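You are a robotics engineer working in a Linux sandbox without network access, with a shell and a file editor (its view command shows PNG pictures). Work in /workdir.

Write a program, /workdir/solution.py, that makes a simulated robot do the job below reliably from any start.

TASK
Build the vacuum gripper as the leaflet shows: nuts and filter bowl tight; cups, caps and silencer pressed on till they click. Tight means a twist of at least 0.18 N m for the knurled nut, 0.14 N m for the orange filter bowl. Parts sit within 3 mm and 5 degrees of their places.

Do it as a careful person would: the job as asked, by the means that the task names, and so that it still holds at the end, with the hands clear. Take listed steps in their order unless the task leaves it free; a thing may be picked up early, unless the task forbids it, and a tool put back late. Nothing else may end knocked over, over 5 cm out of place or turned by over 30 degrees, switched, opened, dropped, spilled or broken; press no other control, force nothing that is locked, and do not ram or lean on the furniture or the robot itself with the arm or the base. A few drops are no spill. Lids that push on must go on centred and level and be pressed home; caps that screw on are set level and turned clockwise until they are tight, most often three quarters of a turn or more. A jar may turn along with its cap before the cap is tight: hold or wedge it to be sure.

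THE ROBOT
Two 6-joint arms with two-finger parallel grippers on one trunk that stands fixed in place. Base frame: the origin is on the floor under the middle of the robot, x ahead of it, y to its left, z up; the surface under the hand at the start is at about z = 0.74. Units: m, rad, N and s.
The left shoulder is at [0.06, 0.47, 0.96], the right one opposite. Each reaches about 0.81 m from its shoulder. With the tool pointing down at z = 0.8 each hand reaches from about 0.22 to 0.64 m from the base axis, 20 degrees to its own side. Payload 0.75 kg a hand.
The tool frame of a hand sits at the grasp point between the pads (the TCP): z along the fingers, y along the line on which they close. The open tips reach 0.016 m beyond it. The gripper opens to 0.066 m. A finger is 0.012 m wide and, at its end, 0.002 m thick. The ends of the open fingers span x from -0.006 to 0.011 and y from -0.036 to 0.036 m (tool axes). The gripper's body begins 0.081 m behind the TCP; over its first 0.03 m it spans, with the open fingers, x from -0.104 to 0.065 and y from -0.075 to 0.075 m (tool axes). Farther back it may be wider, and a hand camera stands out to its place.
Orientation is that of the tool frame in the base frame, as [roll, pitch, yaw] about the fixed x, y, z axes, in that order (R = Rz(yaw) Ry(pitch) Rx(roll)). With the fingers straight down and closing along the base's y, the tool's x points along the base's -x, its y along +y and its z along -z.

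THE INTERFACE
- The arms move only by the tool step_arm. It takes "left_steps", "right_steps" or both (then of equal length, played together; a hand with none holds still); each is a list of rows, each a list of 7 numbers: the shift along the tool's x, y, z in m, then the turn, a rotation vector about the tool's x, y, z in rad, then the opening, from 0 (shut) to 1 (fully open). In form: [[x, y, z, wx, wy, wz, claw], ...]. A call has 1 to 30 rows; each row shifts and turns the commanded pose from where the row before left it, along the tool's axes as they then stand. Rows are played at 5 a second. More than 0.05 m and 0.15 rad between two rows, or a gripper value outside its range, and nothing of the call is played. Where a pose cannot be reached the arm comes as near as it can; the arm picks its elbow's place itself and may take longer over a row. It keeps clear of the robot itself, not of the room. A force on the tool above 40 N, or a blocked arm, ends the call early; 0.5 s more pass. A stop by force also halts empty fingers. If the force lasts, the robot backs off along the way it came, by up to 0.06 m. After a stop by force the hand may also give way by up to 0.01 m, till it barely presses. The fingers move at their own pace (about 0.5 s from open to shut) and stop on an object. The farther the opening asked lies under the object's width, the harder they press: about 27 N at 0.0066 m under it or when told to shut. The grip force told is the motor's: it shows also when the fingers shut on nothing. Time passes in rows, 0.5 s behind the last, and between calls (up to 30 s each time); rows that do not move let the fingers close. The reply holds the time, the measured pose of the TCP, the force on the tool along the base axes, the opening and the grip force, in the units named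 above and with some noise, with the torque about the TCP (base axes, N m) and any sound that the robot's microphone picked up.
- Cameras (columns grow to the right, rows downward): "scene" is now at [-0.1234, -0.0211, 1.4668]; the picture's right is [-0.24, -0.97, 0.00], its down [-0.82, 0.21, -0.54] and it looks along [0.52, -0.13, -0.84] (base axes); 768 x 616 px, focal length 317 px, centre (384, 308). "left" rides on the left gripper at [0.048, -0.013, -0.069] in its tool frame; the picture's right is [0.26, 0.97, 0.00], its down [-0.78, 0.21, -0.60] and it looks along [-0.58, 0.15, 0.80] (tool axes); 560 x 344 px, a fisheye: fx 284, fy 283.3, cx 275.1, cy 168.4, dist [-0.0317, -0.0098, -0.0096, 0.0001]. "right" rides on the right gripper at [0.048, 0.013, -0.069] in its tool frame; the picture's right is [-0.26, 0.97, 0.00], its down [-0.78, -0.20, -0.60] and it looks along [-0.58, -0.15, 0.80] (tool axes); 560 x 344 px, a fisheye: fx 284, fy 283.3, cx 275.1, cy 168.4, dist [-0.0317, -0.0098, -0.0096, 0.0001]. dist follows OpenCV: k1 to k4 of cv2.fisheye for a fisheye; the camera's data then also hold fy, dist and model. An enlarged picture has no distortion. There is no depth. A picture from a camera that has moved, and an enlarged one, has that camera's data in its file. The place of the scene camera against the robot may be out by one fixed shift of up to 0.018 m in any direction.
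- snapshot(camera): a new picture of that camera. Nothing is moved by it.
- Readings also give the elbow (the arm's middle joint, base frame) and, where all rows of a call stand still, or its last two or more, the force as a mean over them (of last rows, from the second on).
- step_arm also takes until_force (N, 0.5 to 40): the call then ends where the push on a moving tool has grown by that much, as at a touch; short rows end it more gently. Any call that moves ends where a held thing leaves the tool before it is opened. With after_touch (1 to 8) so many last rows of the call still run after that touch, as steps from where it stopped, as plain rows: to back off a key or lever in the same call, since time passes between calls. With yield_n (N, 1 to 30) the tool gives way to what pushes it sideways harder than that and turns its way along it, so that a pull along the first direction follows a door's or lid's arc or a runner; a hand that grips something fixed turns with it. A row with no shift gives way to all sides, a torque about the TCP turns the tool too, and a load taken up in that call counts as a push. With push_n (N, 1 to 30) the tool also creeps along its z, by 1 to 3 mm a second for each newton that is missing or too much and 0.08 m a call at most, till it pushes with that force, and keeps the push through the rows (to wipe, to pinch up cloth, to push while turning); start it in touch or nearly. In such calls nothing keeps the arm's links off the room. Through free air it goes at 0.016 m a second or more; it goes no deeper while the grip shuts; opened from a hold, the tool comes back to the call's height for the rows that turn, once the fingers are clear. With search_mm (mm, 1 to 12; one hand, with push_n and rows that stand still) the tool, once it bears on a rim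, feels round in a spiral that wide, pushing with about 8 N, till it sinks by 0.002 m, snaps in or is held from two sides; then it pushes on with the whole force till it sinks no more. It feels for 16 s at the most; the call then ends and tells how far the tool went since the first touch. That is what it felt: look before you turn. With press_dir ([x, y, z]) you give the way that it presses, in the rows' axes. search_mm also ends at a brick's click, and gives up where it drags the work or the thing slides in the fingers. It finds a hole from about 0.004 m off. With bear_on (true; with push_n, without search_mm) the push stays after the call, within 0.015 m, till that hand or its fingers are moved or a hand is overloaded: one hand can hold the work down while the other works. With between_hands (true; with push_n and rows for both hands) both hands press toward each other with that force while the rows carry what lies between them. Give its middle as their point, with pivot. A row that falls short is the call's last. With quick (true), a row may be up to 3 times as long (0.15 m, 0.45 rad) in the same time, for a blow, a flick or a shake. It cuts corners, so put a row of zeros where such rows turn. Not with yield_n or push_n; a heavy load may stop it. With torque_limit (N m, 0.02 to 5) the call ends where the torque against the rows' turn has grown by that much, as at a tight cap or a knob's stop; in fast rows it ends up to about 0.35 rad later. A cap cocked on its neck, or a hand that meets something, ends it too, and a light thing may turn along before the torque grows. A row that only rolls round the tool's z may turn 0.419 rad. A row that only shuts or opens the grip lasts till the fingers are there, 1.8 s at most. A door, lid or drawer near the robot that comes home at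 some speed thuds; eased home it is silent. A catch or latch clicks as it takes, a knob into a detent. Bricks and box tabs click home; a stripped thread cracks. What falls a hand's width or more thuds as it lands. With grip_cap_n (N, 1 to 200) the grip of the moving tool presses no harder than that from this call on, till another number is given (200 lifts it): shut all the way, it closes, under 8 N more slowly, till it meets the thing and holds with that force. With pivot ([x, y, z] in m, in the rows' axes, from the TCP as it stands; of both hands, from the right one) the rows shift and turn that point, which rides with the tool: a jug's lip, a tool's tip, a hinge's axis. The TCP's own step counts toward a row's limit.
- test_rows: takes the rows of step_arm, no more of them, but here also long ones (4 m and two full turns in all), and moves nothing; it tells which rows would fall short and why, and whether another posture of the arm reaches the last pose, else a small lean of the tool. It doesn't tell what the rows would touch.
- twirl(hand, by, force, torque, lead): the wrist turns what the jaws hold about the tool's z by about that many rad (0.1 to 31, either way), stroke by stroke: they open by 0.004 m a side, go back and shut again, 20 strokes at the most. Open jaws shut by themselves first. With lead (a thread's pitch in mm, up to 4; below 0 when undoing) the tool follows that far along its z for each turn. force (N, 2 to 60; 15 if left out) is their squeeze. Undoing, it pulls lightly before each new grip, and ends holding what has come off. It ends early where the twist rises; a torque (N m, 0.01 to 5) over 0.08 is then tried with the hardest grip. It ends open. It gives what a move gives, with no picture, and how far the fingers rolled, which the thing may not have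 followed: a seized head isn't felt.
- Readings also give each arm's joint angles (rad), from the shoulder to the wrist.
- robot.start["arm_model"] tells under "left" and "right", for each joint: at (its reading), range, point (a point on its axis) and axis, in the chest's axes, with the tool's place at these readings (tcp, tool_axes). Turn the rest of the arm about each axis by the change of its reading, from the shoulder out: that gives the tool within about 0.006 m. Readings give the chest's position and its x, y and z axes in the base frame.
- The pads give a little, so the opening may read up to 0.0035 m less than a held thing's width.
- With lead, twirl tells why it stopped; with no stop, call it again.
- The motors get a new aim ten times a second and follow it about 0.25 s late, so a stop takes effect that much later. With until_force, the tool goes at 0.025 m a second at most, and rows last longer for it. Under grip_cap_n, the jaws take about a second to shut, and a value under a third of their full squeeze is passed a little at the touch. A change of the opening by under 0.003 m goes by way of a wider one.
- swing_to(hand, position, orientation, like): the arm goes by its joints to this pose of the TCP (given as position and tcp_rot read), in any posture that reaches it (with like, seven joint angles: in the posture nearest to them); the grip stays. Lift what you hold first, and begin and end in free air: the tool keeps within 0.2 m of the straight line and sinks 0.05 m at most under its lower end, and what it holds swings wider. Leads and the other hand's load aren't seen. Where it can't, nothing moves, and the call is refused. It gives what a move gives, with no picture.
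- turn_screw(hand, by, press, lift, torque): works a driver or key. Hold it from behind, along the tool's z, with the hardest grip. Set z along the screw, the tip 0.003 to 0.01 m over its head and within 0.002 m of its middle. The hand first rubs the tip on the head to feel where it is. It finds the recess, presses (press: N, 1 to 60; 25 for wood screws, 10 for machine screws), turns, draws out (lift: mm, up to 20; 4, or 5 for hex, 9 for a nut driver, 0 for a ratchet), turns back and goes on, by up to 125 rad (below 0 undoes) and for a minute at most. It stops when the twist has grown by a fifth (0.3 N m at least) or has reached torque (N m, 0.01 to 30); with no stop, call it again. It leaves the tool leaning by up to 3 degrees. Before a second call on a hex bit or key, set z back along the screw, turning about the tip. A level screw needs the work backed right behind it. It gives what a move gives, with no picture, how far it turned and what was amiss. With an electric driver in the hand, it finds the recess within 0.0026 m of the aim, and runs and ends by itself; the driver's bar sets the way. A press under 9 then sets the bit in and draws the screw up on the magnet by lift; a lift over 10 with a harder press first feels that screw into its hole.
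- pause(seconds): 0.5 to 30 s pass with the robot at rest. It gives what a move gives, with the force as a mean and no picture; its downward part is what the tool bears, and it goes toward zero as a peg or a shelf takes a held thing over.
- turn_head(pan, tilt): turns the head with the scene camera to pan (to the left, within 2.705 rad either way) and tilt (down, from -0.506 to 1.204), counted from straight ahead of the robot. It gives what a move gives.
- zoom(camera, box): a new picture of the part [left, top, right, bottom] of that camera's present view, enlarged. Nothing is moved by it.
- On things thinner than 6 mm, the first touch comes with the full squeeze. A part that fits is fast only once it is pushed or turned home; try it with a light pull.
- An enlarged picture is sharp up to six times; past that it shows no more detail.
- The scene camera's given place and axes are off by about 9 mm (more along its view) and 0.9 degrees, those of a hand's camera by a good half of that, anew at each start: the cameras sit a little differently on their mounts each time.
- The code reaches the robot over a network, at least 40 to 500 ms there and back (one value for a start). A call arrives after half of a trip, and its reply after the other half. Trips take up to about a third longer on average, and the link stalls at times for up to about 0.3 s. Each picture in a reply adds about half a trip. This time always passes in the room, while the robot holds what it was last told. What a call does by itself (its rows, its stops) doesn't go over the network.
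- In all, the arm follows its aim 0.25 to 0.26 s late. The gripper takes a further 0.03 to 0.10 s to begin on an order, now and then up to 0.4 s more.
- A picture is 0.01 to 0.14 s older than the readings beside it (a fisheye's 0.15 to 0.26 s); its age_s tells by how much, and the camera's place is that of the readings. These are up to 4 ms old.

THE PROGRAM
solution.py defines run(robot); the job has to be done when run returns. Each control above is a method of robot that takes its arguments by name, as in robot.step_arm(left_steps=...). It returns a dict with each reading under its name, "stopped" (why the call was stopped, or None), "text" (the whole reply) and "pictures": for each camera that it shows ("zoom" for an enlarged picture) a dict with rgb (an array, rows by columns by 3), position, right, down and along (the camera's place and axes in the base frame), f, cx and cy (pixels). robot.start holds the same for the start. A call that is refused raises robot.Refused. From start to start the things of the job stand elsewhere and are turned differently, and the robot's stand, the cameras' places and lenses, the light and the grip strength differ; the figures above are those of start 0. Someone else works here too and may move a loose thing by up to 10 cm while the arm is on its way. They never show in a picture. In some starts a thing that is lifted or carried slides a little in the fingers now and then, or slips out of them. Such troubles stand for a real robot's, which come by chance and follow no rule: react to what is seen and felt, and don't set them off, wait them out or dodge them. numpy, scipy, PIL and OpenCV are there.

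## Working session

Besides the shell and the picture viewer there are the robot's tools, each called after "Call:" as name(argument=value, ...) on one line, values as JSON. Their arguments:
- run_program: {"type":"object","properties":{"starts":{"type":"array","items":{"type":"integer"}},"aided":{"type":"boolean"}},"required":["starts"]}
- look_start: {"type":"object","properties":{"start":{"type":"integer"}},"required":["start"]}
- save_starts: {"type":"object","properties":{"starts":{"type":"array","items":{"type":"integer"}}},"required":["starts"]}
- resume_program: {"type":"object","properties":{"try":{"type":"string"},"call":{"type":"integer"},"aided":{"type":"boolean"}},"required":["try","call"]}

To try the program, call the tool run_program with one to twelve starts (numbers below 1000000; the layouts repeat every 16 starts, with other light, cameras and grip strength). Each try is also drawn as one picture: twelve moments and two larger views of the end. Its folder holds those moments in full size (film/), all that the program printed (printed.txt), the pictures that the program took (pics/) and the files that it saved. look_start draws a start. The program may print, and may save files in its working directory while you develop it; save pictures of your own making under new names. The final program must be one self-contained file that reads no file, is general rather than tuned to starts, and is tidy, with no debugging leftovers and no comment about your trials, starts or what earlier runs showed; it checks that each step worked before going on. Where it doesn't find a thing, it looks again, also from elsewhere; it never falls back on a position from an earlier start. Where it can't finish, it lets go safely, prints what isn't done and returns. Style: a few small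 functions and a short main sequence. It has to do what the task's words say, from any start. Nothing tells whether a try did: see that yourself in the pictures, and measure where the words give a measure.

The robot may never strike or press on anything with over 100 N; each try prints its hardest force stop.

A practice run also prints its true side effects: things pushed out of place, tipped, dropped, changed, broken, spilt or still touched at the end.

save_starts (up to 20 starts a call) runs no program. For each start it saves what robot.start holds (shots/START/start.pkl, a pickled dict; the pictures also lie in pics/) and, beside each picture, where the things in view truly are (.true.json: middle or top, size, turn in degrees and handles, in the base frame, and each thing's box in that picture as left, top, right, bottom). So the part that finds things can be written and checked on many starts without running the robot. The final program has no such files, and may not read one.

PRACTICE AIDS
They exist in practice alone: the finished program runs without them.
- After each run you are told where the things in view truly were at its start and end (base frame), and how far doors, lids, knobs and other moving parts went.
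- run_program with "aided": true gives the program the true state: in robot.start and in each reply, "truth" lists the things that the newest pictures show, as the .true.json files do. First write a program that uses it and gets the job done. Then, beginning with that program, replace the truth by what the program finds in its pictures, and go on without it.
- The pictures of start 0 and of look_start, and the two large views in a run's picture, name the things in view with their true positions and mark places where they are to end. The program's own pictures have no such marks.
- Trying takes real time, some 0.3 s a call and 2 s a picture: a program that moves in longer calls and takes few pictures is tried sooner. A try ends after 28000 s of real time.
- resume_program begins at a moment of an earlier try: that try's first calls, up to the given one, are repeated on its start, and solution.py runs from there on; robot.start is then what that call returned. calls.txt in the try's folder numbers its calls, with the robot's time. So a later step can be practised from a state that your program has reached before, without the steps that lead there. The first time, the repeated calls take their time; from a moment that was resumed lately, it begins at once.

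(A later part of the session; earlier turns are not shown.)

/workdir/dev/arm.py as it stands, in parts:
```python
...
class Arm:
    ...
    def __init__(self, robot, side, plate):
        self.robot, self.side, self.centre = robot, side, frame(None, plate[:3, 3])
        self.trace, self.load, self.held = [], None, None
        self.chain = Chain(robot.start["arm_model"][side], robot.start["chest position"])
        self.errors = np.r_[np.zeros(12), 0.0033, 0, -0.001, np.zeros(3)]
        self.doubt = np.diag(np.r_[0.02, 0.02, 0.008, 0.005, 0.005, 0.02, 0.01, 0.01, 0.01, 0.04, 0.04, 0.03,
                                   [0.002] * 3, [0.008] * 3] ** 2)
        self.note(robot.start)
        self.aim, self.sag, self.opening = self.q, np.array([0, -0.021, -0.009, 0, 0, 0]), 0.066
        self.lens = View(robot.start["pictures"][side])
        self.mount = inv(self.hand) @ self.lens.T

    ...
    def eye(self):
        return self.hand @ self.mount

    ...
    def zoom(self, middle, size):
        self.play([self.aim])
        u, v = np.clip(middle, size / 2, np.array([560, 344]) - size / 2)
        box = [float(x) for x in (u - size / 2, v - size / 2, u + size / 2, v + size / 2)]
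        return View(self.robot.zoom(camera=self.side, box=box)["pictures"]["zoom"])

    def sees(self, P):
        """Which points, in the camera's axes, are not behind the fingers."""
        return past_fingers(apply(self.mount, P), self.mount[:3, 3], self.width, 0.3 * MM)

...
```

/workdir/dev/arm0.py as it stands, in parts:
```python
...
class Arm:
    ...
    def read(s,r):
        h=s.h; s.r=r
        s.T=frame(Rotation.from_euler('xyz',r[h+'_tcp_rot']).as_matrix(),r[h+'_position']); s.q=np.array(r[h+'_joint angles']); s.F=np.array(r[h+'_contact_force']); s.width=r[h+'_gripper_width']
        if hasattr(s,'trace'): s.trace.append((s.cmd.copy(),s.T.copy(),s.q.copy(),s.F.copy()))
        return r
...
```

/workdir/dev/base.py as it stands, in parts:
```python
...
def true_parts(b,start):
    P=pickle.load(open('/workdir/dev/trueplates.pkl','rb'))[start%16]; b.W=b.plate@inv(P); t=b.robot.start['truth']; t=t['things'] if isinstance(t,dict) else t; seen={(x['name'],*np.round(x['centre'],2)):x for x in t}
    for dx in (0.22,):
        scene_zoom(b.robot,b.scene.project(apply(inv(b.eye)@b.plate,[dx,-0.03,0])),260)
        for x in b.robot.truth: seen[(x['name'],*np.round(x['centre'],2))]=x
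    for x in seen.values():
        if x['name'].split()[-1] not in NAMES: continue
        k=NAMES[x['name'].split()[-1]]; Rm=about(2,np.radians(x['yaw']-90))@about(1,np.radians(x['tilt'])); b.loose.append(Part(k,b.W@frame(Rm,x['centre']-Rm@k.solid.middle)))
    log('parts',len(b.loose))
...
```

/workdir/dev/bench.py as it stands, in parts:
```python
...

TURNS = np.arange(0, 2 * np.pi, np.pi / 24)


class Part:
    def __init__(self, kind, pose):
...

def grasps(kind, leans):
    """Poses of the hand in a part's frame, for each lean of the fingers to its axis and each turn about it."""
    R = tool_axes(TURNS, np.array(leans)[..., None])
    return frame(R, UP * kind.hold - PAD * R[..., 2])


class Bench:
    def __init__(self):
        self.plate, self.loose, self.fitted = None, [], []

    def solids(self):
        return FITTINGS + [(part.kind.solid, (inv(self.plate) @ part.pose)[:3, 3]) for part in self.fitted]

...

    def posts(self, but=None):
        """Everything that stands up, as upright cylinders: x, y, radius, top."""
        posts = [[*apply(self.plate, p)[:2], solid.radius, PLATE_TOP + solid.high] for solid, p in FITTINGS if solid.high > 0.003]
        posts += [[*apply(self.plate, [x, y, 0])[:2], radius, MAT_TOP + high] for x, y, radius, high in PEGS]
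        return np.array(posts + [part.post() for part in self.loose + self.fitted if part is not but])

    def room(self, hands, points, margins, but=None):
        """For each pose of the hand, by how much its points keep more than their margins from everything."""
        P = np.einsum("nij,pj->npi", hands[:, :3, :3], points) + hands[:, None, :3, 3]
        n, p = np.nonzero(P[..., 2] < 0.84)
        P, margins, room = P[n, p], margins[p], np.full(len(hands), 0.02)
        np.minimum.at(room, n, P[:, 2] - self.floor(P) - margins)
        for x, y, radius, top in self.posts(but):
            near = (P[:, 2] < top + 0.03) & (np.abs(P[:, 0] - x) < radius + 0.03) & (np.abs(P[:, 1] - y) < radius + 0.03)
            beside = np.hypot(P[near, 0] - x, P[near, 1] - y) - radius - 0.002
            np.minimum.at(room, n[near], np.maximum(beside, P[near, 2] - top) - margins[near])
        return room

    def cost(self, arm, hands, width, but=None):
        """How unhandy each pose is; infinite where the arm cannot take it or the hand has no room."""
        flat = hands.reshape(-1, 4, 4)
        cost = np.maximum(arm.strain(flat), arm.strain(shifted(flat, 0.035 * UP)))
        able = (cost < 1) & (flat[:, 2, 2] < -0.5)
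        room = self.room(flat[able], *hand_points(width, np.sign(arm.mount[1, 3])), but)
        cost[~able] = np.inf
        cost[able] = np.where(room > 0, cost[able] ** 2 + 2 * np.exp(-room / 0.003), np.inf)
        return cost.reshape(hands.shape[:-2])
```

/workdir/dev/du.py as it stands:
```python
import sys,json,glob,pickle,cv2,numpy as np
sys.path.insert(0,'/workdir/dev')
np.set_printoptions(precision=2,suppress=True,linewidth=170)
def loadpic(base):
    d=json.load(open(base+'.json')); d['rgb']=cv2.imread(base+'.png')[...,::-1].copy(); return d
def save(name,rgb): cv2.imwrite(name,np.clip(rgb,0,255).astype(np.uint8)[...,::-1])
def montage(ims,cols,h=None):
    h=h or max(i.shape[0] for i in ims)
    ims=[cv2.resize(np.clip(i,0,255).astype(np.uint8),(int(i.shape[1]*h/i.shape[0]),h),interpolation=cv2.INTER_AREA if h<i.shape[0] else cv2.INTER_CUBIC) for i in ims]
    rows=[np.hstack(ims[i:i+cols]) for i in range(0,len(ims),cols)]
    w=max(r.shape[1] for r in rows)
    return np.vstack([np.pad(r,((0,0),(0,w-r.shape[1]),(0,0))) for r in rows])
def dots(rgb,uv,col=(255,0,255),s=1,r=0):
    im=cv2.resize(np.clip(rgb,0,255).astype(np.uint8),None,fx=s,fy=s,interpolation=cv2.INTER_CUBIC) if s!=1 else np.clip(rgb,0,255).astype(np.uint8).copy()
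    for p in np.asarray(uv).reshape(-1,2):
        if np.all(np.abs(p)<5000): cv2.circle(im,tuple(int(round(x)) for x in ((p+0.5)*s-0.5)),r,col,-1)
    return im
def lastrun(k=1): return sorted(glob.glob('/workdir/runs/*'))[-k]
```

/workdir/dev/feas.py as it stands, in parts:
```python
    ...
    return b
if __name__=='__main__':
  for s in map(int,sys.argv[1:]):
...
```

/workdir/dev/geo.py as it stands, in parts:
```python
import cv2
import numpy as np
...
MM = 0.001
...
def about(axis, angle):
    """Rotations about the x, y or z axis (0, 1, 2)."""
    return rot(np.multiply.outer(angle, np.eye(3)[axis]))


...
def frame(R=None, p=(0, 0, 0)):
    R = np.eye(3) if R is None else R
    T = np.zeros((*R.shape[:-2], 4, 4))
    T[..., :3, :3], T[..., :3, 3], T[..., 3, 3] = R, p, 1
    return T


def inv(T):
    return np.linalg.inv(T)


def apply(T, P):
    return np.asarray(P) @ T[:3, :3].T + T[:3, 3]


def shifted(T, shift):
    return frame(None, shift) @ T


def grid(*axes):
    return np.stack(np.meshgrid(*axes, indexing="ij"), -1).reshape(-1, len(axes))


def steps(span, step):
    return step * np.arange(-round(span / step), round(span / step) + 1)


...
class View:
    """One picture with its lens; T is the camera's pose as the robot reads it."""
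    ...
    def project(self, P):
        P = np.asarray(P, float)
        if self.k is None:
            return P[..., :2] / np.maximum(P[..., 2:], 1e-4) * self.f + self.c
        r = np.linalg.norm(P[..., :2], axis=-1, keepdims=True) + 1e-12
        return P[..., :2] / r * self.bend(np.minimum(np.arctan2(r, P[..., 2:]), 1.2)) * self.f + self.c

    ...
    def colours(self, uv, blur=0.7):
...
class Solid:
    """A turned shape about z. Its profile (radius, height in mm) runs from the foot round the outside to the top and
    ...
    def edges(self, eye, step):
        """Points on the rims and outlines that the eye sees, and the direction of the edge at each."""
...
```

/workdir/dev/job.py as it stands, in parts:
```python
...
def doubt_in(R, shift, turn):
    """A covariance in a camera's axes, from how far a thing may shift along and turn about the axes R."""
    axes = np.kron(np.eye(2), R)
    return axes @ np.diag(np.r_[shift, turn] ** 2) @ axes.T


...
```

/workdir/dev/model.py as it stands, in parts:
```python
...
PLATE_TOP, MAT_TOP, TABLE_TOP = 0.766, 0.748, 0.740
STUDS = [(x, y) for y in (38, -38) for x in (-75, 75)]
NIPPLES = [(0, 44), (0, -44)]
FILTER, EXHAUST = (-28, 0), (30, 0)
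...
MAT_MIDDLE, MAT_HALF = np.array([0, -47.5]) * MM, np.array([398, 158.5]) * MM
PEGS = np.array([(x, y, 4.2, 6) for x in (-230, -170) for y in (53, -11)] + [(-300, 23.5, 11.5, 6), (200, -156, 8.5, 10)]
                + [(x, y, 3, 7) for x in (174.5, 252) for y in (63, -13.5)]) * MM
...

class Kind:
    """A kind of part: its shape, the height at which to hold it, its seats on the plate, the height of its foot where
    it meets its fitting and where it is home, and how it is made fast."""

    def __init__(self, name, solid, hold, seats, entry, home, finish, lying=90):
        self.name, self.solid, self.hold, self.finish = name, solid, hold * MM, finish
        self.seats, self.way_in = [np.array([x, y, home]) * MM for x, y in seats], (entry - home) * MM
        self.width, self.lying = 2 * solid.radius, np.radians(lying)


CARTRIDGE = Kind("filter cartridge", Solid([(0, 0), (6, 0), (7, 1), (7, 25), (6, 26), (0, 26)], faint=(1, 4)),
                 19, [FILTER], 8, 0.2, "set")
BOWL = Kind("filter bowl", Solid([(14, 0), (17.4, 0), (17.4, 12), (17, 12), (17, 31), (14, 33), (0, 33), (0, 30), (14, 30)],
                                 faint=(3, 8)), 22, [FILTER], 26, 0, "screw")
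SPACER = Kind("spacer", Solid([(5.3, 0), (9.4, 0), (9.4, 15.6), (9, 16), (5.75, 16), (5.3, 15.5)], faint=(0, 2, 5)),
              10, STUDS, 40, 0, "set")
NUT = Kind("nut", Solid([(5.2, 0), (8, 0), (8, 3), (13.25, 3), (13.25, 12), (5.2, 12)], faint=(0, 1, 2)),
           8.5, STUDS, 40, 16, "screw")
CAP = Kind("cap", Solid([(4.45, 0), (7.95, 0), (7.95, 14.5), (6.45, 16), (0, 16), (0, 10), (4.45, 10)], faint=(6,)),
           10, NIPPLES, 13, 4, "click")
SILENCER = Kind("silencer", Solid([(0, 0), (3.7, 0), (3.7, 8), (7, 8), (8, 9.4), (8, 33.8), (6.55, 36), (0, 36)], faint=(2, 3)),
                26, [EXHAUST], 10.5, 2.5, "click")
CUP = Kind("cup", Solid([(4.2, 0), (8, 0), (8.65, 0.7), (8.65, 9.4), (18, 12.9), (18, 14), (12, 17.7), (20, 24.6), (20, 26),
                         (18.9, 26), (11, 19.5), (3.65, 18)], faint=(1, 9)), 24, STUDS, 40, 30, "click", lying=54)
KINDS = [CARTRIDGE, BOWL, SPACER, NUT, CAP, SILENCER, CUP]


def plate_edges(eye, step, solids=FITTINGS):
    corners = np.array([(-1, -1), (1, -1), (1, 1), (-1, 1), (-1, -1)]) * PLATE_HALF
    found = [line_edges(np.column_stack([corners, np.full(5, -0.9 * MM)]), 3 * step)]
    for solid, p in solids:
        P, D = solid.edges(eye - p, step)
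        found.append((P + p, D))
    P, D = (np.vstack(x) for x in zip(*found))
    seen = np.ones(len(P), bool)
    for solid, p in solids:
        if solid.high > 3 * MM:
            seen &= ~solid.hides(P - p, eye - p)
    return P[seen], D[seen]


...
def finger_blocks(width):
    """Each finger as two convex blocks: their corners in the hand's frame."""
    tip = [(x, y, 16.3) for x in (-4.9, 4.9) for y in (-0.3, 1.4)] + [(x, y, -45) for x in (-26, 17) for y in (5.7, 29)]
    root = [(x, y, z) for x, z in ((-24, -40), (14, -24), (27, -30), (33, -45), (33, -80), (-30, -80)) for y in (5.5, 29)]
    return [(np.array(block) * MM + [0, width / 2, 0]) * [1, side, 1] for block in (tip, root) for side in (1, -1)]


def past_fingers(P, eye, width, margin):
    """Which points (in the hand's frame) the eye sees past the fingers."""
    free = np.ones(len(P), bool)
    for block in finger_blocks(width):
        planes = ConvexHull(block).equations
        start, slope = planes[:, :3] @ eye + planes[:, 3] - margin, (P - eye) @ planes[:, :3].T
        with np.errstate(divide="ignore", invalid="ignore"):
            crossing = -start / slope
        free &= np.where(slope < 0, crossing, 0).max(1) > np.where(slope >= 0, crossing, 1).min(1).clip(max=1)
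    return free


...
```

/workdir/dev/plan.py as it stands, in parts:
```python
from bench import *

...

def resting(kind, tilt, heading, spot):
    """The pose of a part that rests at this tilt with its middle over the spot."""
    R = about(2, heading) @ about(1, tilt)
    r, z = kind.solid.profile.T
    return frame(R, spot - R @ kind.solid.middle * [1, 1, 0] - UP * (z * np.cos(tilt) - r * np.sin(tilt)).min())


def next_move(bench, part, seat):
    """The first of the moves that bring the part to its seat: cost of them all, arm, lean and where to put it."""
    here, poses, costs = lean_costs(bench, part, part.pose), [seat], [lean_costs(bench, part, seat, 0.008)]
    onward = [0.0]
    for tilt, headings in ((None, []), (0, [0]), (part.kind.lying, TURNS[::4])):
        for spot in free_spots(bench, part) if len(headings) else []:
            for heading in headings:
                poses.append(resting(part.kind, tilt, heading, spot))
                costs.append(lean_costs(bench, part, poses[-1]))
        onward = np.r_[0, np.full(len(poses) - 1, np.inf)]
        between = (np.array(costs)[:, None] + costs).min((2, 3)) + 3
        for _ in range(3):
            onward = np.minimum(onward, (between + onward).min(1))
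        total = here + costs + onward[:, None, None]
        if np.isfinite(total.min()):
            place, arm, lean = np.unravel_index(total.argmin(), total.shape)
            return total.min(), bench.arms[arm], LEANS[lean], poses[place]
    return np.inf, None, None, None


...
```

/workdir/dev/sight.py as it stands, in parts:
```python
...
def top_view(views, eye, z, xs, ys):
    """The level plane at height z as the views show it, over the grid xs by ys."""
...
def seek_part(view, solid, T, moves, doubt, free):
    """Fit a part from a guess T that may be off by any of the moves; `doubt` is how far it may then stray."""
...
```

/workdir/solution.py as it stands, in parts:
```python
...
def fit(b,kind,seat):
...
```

View /tmp/a.png

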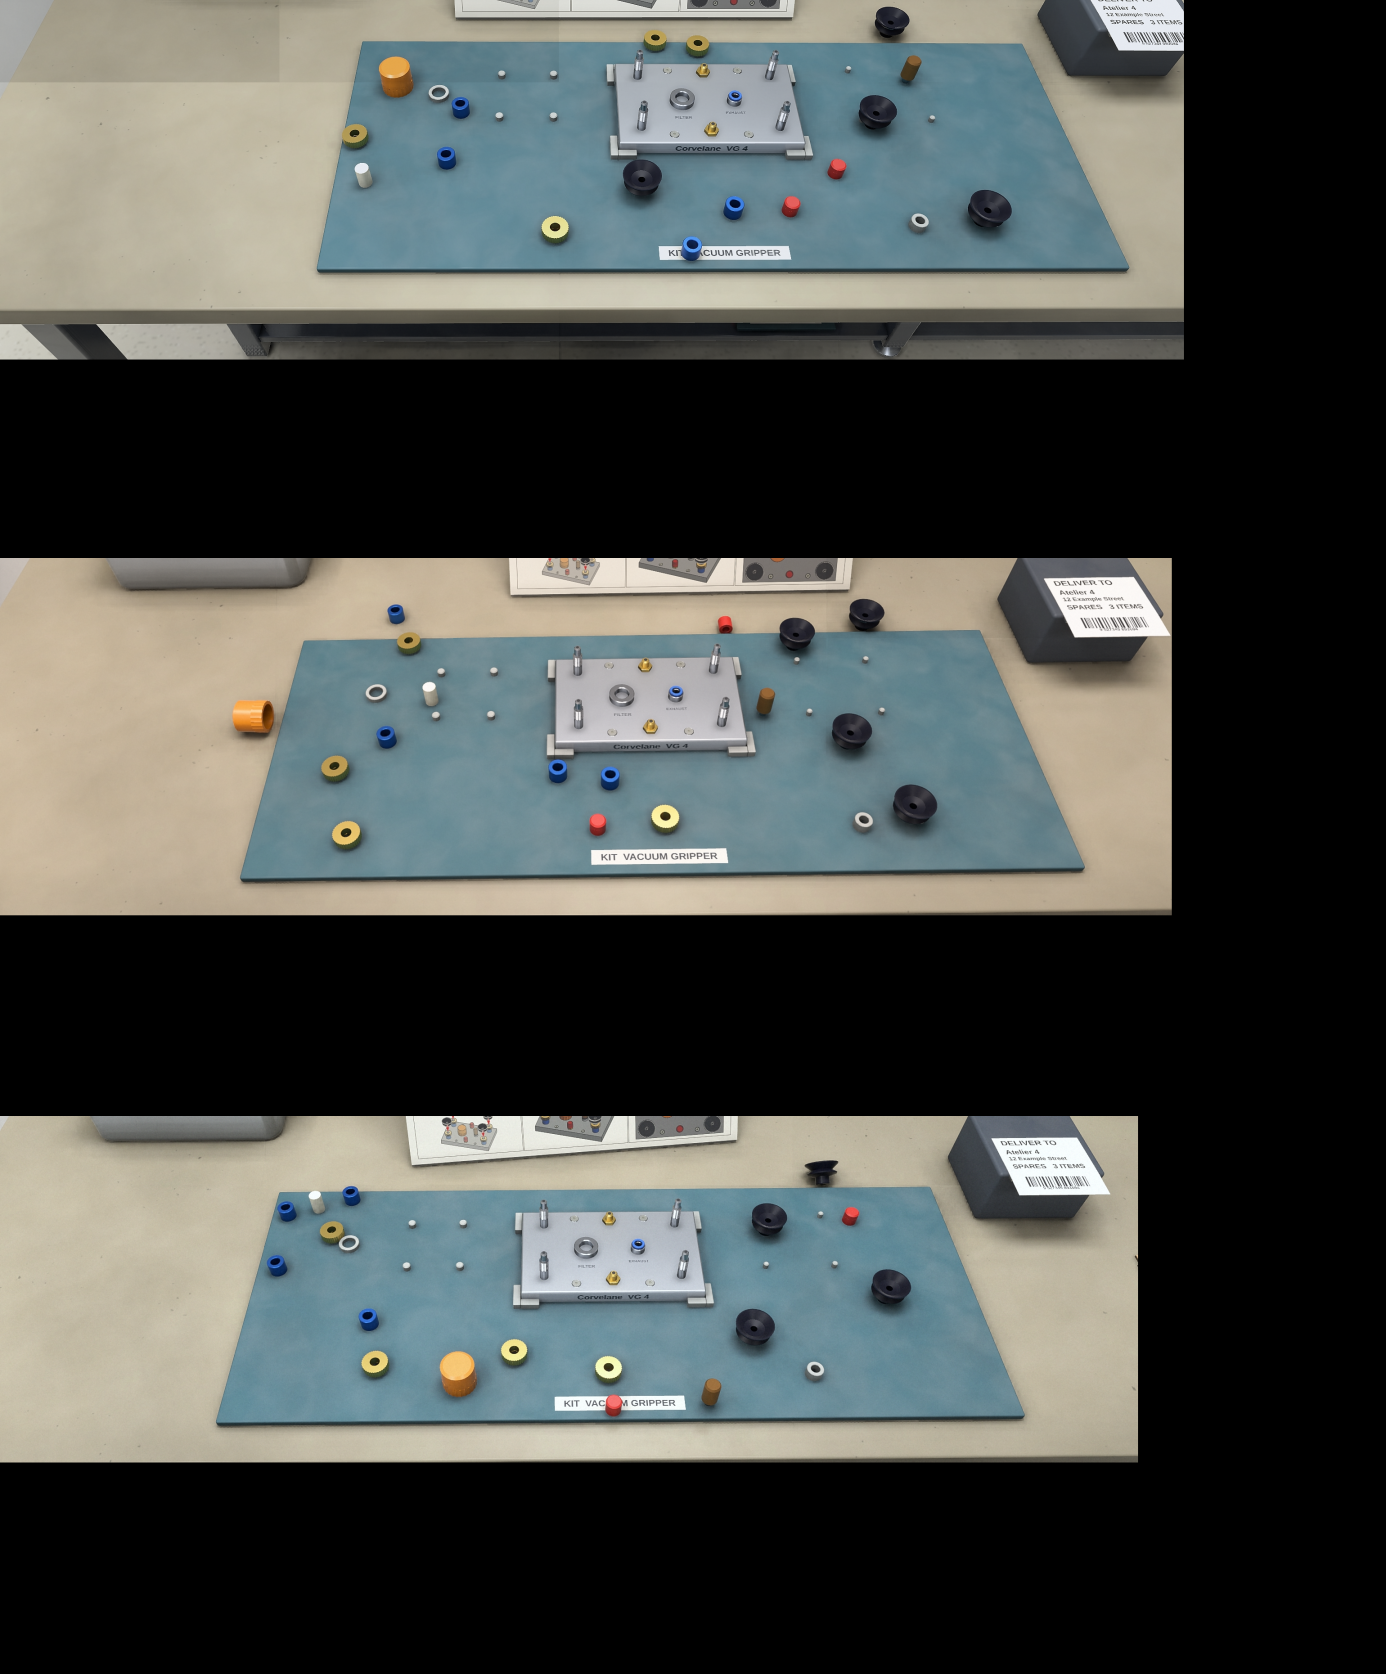

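```bash
cd /workdir/dev; python3 - <<'E'
s=open('model.py').read()
a=s.index('class Kind'); b=s.index('def plate_edges')
s=s[:a]+'''class Kind:
    """A kind of part. Heights in mm: where to `hold` it, and those of its foot over the plate where it meets its
    fitting, where it comes to rest when pushed on, and where it is home. `tilts` are the angles in degrees, other than
    upright, at which it can lie; `colour` gives the ranges of log(red / green), log(blue / green) and log(green / mat)."""

    def __init__(self, name, solid, seats, hold, heights, tilts, colour, clicks=False, twist=0.0):
        self.name, self.solid, self.hold, self.width = name, solid, hold * MM, 2 * solid.radius
        self.seats = [np.array([x, y, heights[2]]) * MM for x, y in seats]
        self.way_in, self.thread = (np.array(heights[:2]) - heights[2]) * MM
        self.tilts, self.colour, self.clicks, self.twist = np.radians(tilts), np.array(colour), clicks, twist


CARTRIDGE = Kind("filter cartridge", Solid([(0, 0), (6, 0), (7, 1), (7, 25), (6, 26), (0, 26)], faint=(1, 4)),
                 [FILTER], 20, (8, 0.2, 0.2), [90], [(-0.12, 0.12), (-0.1, 0.06), (0.15, 2)])
BOWL = Kind("filter bowl", Solid([(14, 0), (17.4, 0), (17.4, 12), (17, 12), (17, 31), (14, 33), (0, 33), (0, 30), (14, 30)],
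                                 faint=(3, 8)),
            [FILTER], 23, (26, 4.7, 0.2), [90, 180], [(0.25, 1.2), (-3, -0.45), (-0.7, 2)], twist=0.14)
SPACER = Kind("spacer", Solid([(5.3, 0), (9.4, 0), (9.4, 15.6), (9, 16), (5.75, 16), (5.3, 15.5)], faint=(0, 2, 5)),
              STUDS, 10, (40, 0, 0), [90], [(-3, -0.4), (0.4, 3), (-2, 2)])
NUT = Kind("nut", Solid([(5.2, 0), (8, 0), (8, 3), (13.25, 3), (13.25, 12), (5.2, 12)], faint=(0, 1, 2)),
           STUDS, 8.5, (40, 25, 16), [90, 180, 30], [(-0.1, 0.25), (-1.5, -0.35), (-0.7, 2)], twist=0.18)
CAP = Kind("cap", Solid([(4.45, 0), (7.95, 0), (7.95, 14.5), (6.45, 16), (0, 16), (0, 10), (4.45, 10)], faint=(6,)),
           NIPPLES, 10, (13, 4, 4), [90, 180], [(0.6, 3), (-0.3, 0.3), (-2, 2)], clicks=True)
SILENCER = Kind("silencer", Solid([(0, 0), (3.7, 0), (3.7, 8), (7, 8), (8, 9.4), (8, 33.8), (6.55, 36), (0, 36)], faint=(2, 3)),
                [EXHAUST], 26, (10.5, 1.5, 1.5), [90, 180], [(0.15, 0.55), (-1.3, -0.45), (-1.5, -0.1)], clicks=True)
CUP = Kind("cup", Solid([(4.2, 0), (8, 0), (8.65, 0.7), (8.65, 9.4), (18, 12.9), (18, 14), (12, 17.7), (20, 24.6), (20, 26),
                         (18.9, 26), (11, 19.5), (3.65, 18)], faint=(1, 9)),
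           STUDS, 24, (40, 30, 30), [54, 180, 80], [(-0.3, 0.3), (-0.1, 0.5), (-4, -0.75)], clicks=True)
KINDS = [CARTRIDGE, BOWL, SPACER, NUT, CAP, SILENCER, CUP]


'''+s[b:]
s=s.replace('''def past_fingers(P, eye, width, margin):''','''def past_fingers(P, eye, width):''').replace("    for block in finger_blocks(width):\n        planes","    for block, margin in zip(finger_blocks(width), np.array([0.3, 0.3, -4, -4]) * MM):\n        planes")
open('model.py','w').write(s)
s=open('arm.py').read().replace("self.width, 0.3 * MM)","self.width)"); open('arm.py','w').write(s)

s=open('plan.py').read()
a=s.index('def resting'); b=s.index('def next_move')
rest=s[a:b]; s=s[:a]+s[b:]; s=s.replace("part.kind.lying","part.kind.tilts[0]"); open('plan.py','w').write(s)
s=open('bench.py').read()
s=s.replace("def grasps(",rest+"def grasps(")
s=s.replace('''        self.plate, self.loose, self.fitted = None, [], []
''','''        self.plate, self.clearance, self.loose, self.fitted = None, None, [], []
''')
s=s.replace('''    def posts(self''','''    def off_clutter(self, P):
        """How far each point is from the big things that stand behind and beside the mat."""
        i, j = (np.clip(np.round((P[..., k] - axis[0]) / CELL).astype(int), 0, len(axis) - 1) for k, axis in enumerate(MAP))
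        return self.clearance[i, j]

    def posts(self''')
s=s.replace('''        n, p = np.nonzero(P[..., 2] < 0.84)
        P, margins, room = P[n, p], margins[p], np.full(len(hands), 0.02)
''','''        room = np.minimum(0.02, (self.off_clutter(P) + 0.1 * (P[..., 2] - TABLE_TOP) - margins).min(1, initial=1))
        n, p = np.nonzero(P[..., 2] < 0.84)
        P, margins = P[n, p], margins[p]
''')
s=s.replace("TURNS = np.arange(0, 2 * np.pi, np.pi / 24)\n","TURNS = np.arange(0, 2 * np.pi, np.pi / 24)\nCELL = 0.004\nMAP = np.arange(0.15, 0.95, CELL), np.arange(-0.8, 0.8, CELL)\n")
s=s.replace('''    def cost(self, arm, hands, width, but=None):
        """How unhandy each pose is; infinite where the arm cannot take it or the hand has no room."""''','''    def cost(self, arm, hands, width, but=None, slack=0.0):
        """How unhandy each pose is; infinite where the arm cannot take it or the hand has no room, even with `slack`."""''')
s=s.replace("able = (cost < 1) & (flat[:, 2, 2] < -0.5)","able = (cost < 1 + 80 * slack) & (flat[:, 2, 2] < -0.5 + 25 * slack)").replace("np.where(room > 0, cost[able] ** 2 + 2 * np.exp(-room / 0.003), np.inf)","np.where(room > -slack, cost[able] ** 2 + 2 * np.exp(-room.clip(-slack) / 0.003), np.inf)")
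open('bench.py','w').write(s)
s=open('plan.py').read().replace("from bench import *","from survey import *"); open('plan.py','w').write(s)
E
cat > survey.py <<'E'
from bench import *

# ---------------------------------------------------------------- finding the parts

MAT_COLOUR = np.array([85, 125, 140])


def doubt_in(R, shift, turn):
    """A covariance in a camera's axes, from how far a thing may shift along and turn about the axes R."""
    axes = np.kron(np.eye(2), R)
    return axes @ np.diag(np.r_[shift, turn] ** 2) @ axes.T


def mosaic(robot, overview, corners, scale=5):
    """The scene camera's view of these points, pieced together from enlarged pictures."""
    size = np.array(overview.rgb.shape[1::-1])
    uv = np.clip(overview.project(corners), 0, size - 1)
    low, high, tile = uv.min(0), uv.max(0), size / scale
    view = copy.copy(overview)
    view.f, view.c, view.smooth = scale * overview.f, scale * (overview.c - low), {}
    view.rgb = np.zeros((*(scale * (high - low))[::-1].astype(int), 3), np.float32)
    for corner in grid(*(np.linspace(a, max(a, b - t), int((b - a) / (t - 2)) + 1) for a, b, t in zip(low, high, tile))):
        part = View(robot.zoom(camera="scene", box=np.r_[corner, corner + tile].tolist())["pictures"]["zoom"])
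        samples = grid(*(np.arange(4, n - 4, 8.0) for n in size))
        gain = overview.colours(overview.project(part.rays(samples))).mean(0) / part.colours(samples).mean(0)
        k = view.f / part.f
        cv2.warpAffine(np.float32(part.rgb * gain), np.column_stack([np.diag(k), view.c - k * part.c]), view.rgb.shape[1::-1],
                       view.rgb, borderMode=cv2.BORDER_TRANSPARENT)
    return view


def hues(rgb):
    r, g, b = np.moveaxis(np.log(rgb + 4), -1, 0)
    return np.stack([r - g, b - g, g - np.log(MAT_COLOUR[1] + 4)], -1)


def map_clutter(bench, overview):
    """For each cell of the table, how far it is from anything big that stands behind or beside the mat."""
    local = apply(inv(bench.plate), grid(*MAP, [0]))[:, :2].reshape(len(MAP[0]), -1, 2)
    off_mat = (np.abs(local - MAT_MIDDLE) - MAT_HALF).max(2)
    seen = hues(top_view([overview], bench.eye, TABLE_TOP, *MAP))
    table = np.median(seen[(off_mat > 0.015) & (off_mat < 0.04)], axis=0)
    other = (np.linalg.norm((seen - table) / [0.08, 0.08, 0.22], axis=2) > 1) & (off_mat > 0.015) & (local[..., 1] > 0)
    other = cv2.morphologyEx(np.uint8(other), cv2.MORPH_CLOSE, np.ones((3, 3)))
    _, labels, stats, _ = cv2.connectedComponentsWithStats(other)
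    big = (other > 0) & (stats[labels, cv2.CC_STAT_AREA] * CELL ** 2 > 0.08 ** 2)
    big = cv2.morphologyEx(np.uint8(big), cv2.MORPH_CLOSE, np.ones((11, 11)))
    return cv2.distanceTransform(1 - big, cv2.DIST_L2, 5) * CELL


def recognise(bench, view, eye, kind, guesses, span, free=lambda P: P[:, 2] > 0):
    """Of the ways in which the part may lie, the one that the picture bears out best, and its share of edges found."""
    to_eye, fits = inv(eye), []
    pixel = np.linalg.norm(apply(to_eye, guesses[0][:3, 3])) / view.f[0]
    offsets = steps(span, max(0.0006, 1.5 * pixel))
    moves = frame(np.tile(np.eye(3), (len(offsets) ** 2, 1, 1)), grid(offsets, offsets, [0]) @ to_eye[:3, :3].T)
    for pose in guesses:
        tilt = 0.01 if abs(pose[2, 2]) > 0.999 else 0.12
        doubt = doubt_in(to_eye[:3, :3], [0.003, 0.003, 0.0015], [tilt] * 3)
        seen, share, _ = seek_part(view, kind.solid, to_eye @ pose, moves, doubt, free)
        count = len(kind.solid.edges(inv(seen)[:3, 3], MM)[0])
        fits.append((np.sqrt(count) * (share - 0.3) * (1.1 if pose[2, 2] > 0.999 else 1), eye @ seen, share))
    return max(fits, key=lambda fit: fit[0])[1:]


def ways_to_lie(bench, kind, middle):
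    floor = np.r_[middle[:2], bench.floor(middle)]
    return [resting(kind, tilt, heading, floor) for tilt in (0, *kind.tilts) for heading in (TURNS[::3] if tilt % np.pi else [0])]


def likeness(bench, view, kind):
    """How much each pixel has the colour of this kind, leaving out whatever belongs to the plate and the mat."""
    to_eye = inv(bench.eye) @ bench.plate
    mat = np.median(view.colours(view.project(apply(to_eye, grid(steps(0.36, 0.02), -0.05 + steps(0.12, 0.02), [-0.018])))), axis=0)
    seen = hues(cv2.GaussianBlur(view.rgb, (0, 0), 1) * np.float32(MAT_COLOUR / mat))
    beyond = np.maximum(kind.colour[:, 0] - seen, seen - kind.colour[:, 1]) / [0.08, 0.08, 0.15]
    like = np.float32(np.clip(1 - beyond.max(2), 0, 1))
    known = [(solid.radius, p, solid.high) for solid, p in bench.solids()]
    for radius, p, high in known + [(r, [x, y, MAT_TOP - PLATE_TOP], high) for x, y, r, high in PEGS]:
        rims = np.vstack([p + about(2, TURNS) @ [radius, 0, z] for z in (0, high)])
        cv2.fillConvexPoly(like, cv2.convexHull(np.int32(view.project(apply(to_eye, rims)))), 0)
    return like


def spots(bench, view, kind, count):
    """The middles of the patches that are most like this kind in colour and size, and how well each stands out."""
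    size = 0.4 * kind.solid.reach * view.f[0] / np.linalg.norm(bench.eye[:3, 3] - bench.plate[:3, 3])
    like = cv2.resize(likeness(bench, view, kind), None, fx=0.5, fy=0.5, interpolation=cv2.INTER_AREA)
    peaks = cv2.GaussianBlur(like, (0, 0), size / 2) - 1.5 * cv2.GaussianBlur(like, (0, 0), 1.5 * size)
    v, u = np.nonzero((peaks == cv2.dilate(peaks, np.ones((2 * int(size) + 1,) * 2))) & (peaks > 0.1))
    rays, middles = view.rays(2 * np.column_stack([u, v]) + 0.5) @ bench.eye[:3, :3].T, np.tile(bench.plate[:3, 3], (len(u), 1))
    for _ in range(3):
        height = bench.floor(middles) + kind.solid.high / 2
        middles = bench.eye[:3, 3] + rays * ((height - bench.eye[2, 3]) / rays[:, 2])[:, None]
    found = sorted(zip(peaks[v, u], middles), key=lambda spot: -spot[0])
    return [spot for spot in found if bench.off_clutter(spot[1]) > 0.006][:count]


def find_parts(bench, view):
    """All the parts that are not yet fitted, as far as the picture shows them."""
    wanted = {kind: len(kind.seats) - sum(part.kind is kind for part in bench.fitted) for kind in KINDS}
    found, parts = [], []
    for kind in filter(wanted.get, KINDS):
        for contrast, middle in spots(bench, view, kind, wanted[kind] + 3):
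            guesses = ways_to_lie(bench, kind, middle)
            pose, share = recognise(bench, view, bench.eye, kind, guesses[:1], 0.005)
            if share < 0.85:
                pose, share = recognise(bench, view, bench.eye, kind, guesses, 0.005)
            found.append((contrast + share, Part(kind, pose)))
            found[-1][1].dbg=(round(float(contrast),2),round(float(share),2))
    bench.dbg=found
    for merit, part in sorted(found, key=lambda one: -one[0]):
        if merit > 0.8 and wanted[part.kind] and all(np.linalg.norm(part.middle - other.middle) > 0.013 for other in parts):
            wanted[part.kind] -= 1
            parts.append(part)
    return parts
E
sed -i 's/^import cv2$/import copy\n\nimport cv2/' geo.py
cat > tsurvey.py <<'E'
import sys,time; sys.path.insert(0,'/workdir/dev')
from du import *
from plan import *
import survey
NAMES={k.name.split()[-1]:k for k in KINDS}
TP=pickle.load(open('/workdir/dev/trueplates.pkl','rb'))
def report(b,view,truth,W,name):
    for merit,p in sorted(b.dbg,key=lambda m:(KINDS.index(m[1].kind),-m[0])):
        c=[t for t in truth if t['name'].split()[-1]==p.kind.name.split()[-1]]; txt='?'
        if c:
            t=min(c,key=lambda t:np.linalg.norm(apply(W,t['centre'])-p.middle)); e=(p.middle-apply(W,t['centre']))*1000
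            txt=f"err {e.round(0)} tilt {t['tilt']}" if np.linalg.norm(e)<20 else 'none'
        ok=p in b.loose; tilt=np.degrees(np.arccos(np.clip(p.pose[2,2],-1,1)))
        good=ok and txt.startswith('err') and abs(tilt-t['tilt'])<6 and np.linalg.norm(e)<7
        if not good and (ok or merit>0.7 or txt.startswith('err')) or good and merit<1.05: print('   ','TAKEN' if ok else 'left ',p.kind.name,p.dbg,'tilt',round(tilt),txt,(inv(b.plate)@p.pose)[:2,3].round(2))
    print(name,len(b.loose),'min merit',{k.name[-4:]:round(min([m for m,p in b.dbg if p in b.loose and p.kind is k],default=0),2) for k in KINDS})
    im=view.rgb
    for p in b.loose:
        T=inv(b.eye)@p.pose; im=dots(im,view.project(apply(T,p.kind.solid.edges(inv(T)[:3,3],0.001)[0])))
    G=grid(*MAP,[TABLE_TOP]); G=G[(b.off_clutter(G)>0)&(b.off_clutter(G)<0.005)]
    return dots(im,view.project(apply(inv(b.eye),G)),(255,255,0),1,2)
if __name__=='__main__':
  PL=pickle.load(open('/workdir/dev/plates009.pkl','rb')); ims=[]
  for s in map(int,sys.argv[1:]):
    D=pickle.load(open(f'/workdir/runs/009_start{s}/D.pkl','rb')); b=Bench(); b.plate,b.eye=PL[s]; b.eye=shifted(b.eye,[0,0,PLATE_TOP-b.plate[2,3]]); b.plate[2,3]=PLATE_TOP
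    ov=View(D['scene']); Z=D['z']; view=View(Z[0]); M=np.zeros((800,2640,3),np.float32)
    for z in Z:
        p=View(z); cv2.warpAffine(p.rgb,np.column_stack([np.eye(2),view.c-p.c]),M.shape[1::-1],M,borderMode=cv2.BORDER_TRANSPARENT)
    k=5/6; view.rgb=cv2.resize(M,None,fx=k,fy=k,interpolation=cv2.INTER_AREA); view.f=view.f*k; view.c=(view.c+.5)*k-.5
    t0=time.time(); b.clearance=map_clutter(b,ov); b.loose=find_parts(b,view)
    t=D['truth']; t=t['things'] if isinstance(t,dict) else t
    ims.append(report(b,view,t,b.plate@inv(TP[s]),f'{s} {time.time()-t0:.0f}s'))
  save('/tmp/a.png',montage(ims,1,420))
E
python3 tsurvey.py 0 10 6
```

```text
    left  filter cartridge (0.26, 0.83) tilt 91 none [ 0.04 -0.19]
    left  filter cartridge (0.31, 0.71) tilt 93 none [-0.04 -0.19]
    left  filter cartridge (0.21, 0.51) tilt 90 none [-0.03 -0.19]
    TAKEN filter bowl (0.46, 0.61) tilt 180 err [ 1. -0.  1.] tilt 0 [-0.35  0.04]
    TAKEN nut (0.4, 0.92) tilt 0 err [ 5. -3. -8.] tilt 0 [-0.05  0.12]
    left  nut (0.49, 0.35) tilt 90 none [-0.35  0.06]
    left  nut (0.37, 0.34) tilt 88 none [0.25 0.09]
    TAKEN cap (0.53, 0.95) tilt 0 err [-6.  4.  0.] tilt 0 [ 0.07 -0.14]
    TAKEN cap (0.54, 0.93) tilt 0 err [-7.  3.  0.] tilt 0 [ 0.13 -0.09]
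    TAKEN silencer (0.29, 0.9) tilt 0 ? [0.24 0.05]
    left  silencer (0.52, 0.22) tilt 89 ? [-0.36  0.02]
    TAKEN cup (0.54, 0.73) tilt 0 err [-8.  1. -1.] tilt 0 [ 0.19 -0.02]
    TAKEN cup (0.49, 0.76) tilt 0 err [-10.  -2.  -0.] tilt 0 [0.24 0.14]
    TAKEN cup (0.5, 0.69) tilt 0 err [-10.   4.  -1.] tilt 0 [ 0.27 -0.15]
0 9s 17 min merit {'idge': np.float32(1.34), 'bowl': np.float32(1.07), 'acer': np.float32(1.29), 'nut': np.float32(1.22), 'cap': np.float32(1.47), 'ncer': np.float32(1.19), 'cup': np.float32(1.19)}
    left  filter cartridge (0.18, 0.82) tilt 90 none [ 0.04 -0.19]
    TAKEN filter bowl (0.38, 0.83) tilt 90 err [-7. -0.  1.] tilt 90 [-0.41 -0.01]
    TAKEN nut (0.35, 0.77) tilt 180 err [-0. -2. -0.] tilt 0 [ 0.01 -0.15]
    left  nut (0.39, 0.35) tilt 90 none [0.13 0.01]
    left  nut (0.38, 0.34) tilt 30 none [-0.44  0.  ]
    TAKEN silencer (0.34, 0.89) tilt 0 ? [ 0.13 -0.01]
10 9s 17 min merit {'idge': np.float32(1.32), 'bowl': np.float32(1.22), 'acer': np.float32(1.29), 'nut': np.float32(1.12), 'cap': np.float32(1.42), 'ncer': np.float32(1.23), 'cup': np.float32(1.14)}
    TAKEN filter cartridge (0.2, 0.87) tilt 90 none [ 0.03 -0.19]
    left  filter cartridge (0.21, 0.84) tilt 91 none [ 0.04 -0.19]
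    left  filter cartridge (0.2, 0.84) tilt 90 none [-0.04 -0.19]
    left  filter cartridge (0.19, 0.75) tilt 90 none [-0.01 -0.19]
    left  filter bowl (0.43, 0.35) tilt 0 err [-9. -1.  1.] tilt 0 [-0.16 -0.17]
    left  nut (0.49, 0.43) tilt 90 none [ 0.09 -0.18]
    TAKEN nut (0.14, 0.78) tilt 180 err [ 0.  0. -0.] tilt 0 [-0.01 -0.15]
    left  nut (0.37, 0.44) tilt 30 none [-0.17 -0.15]
    TAKEN silencer (0.43, 0.95) tilt 0 ? [ 0.09 -0.19]
    left  silencer (0.48, 0.28) tilt 90 ? [-0.18 -0.17]
    TAKEN cup (0.49, 0.54) tilt 53 err [-2.  0.  1.] tilt 54 [0.27 0.12]
6 9s 16 min merit {'idge': np.float32(1.07), 'bowl': 0, 'acer': np.float32(1.32), 'nut': np.float32(0.92), 'cap': np.float32(1.44), 'ncer': np.float32(1.37), 'cup': np.float32(1.03)}
```

View /tmp/a.png

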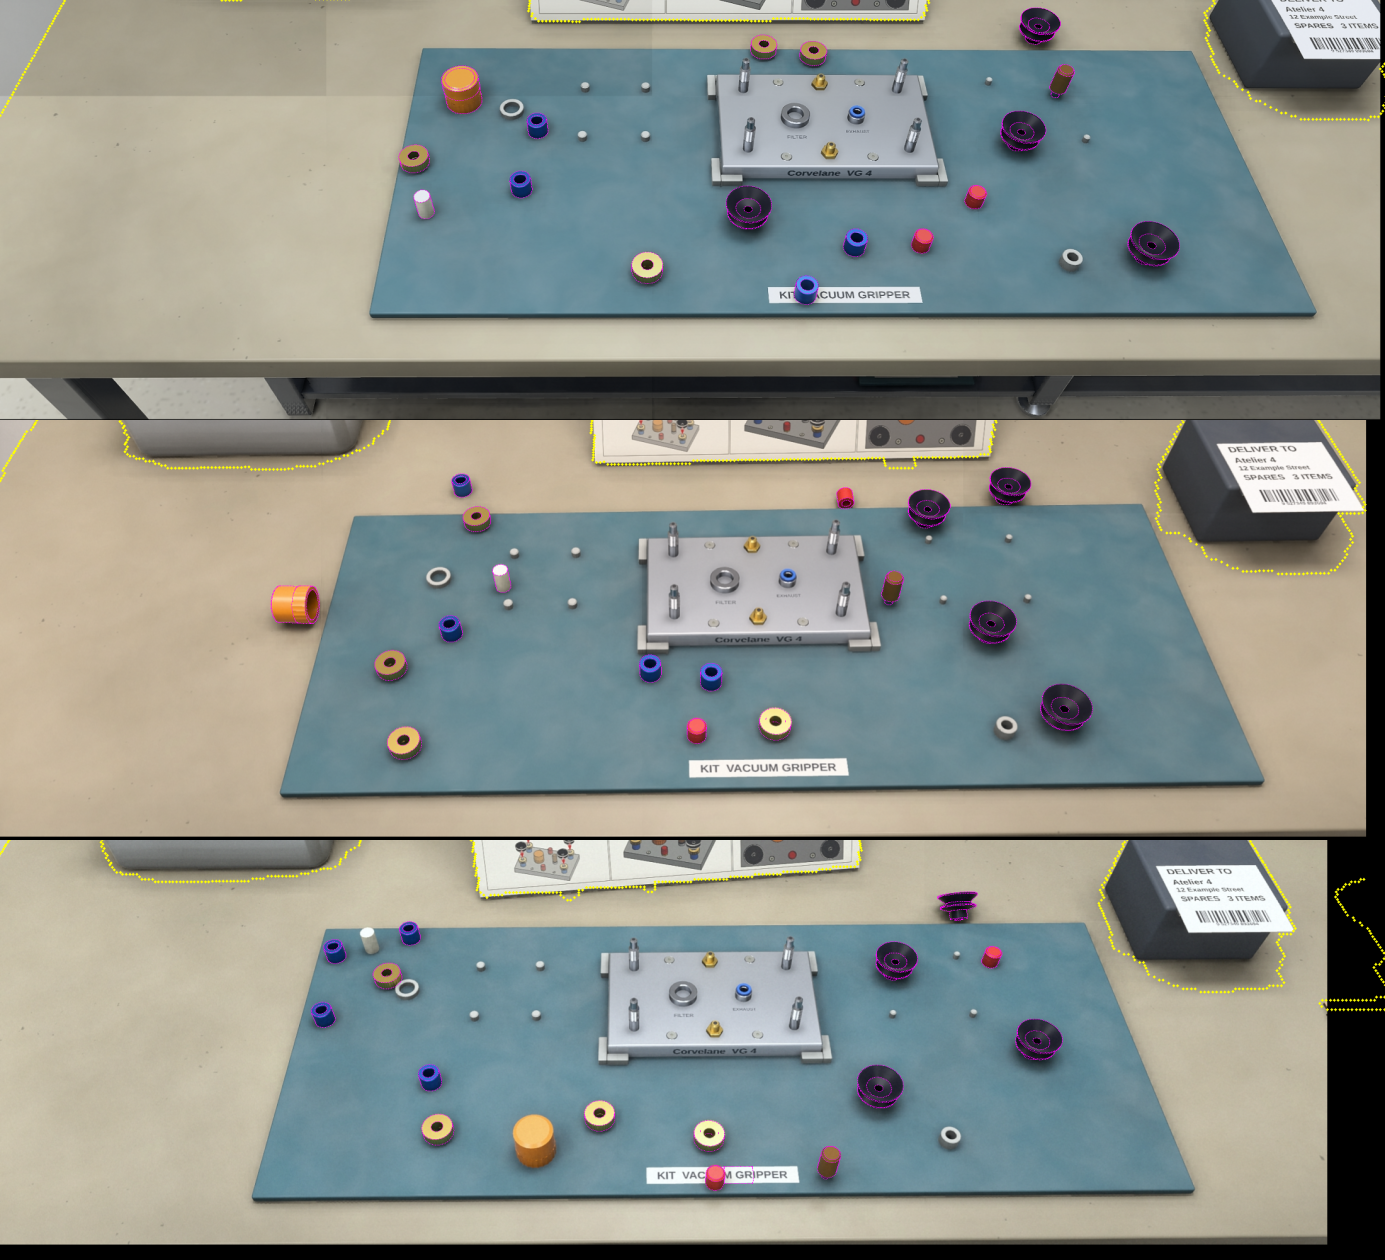

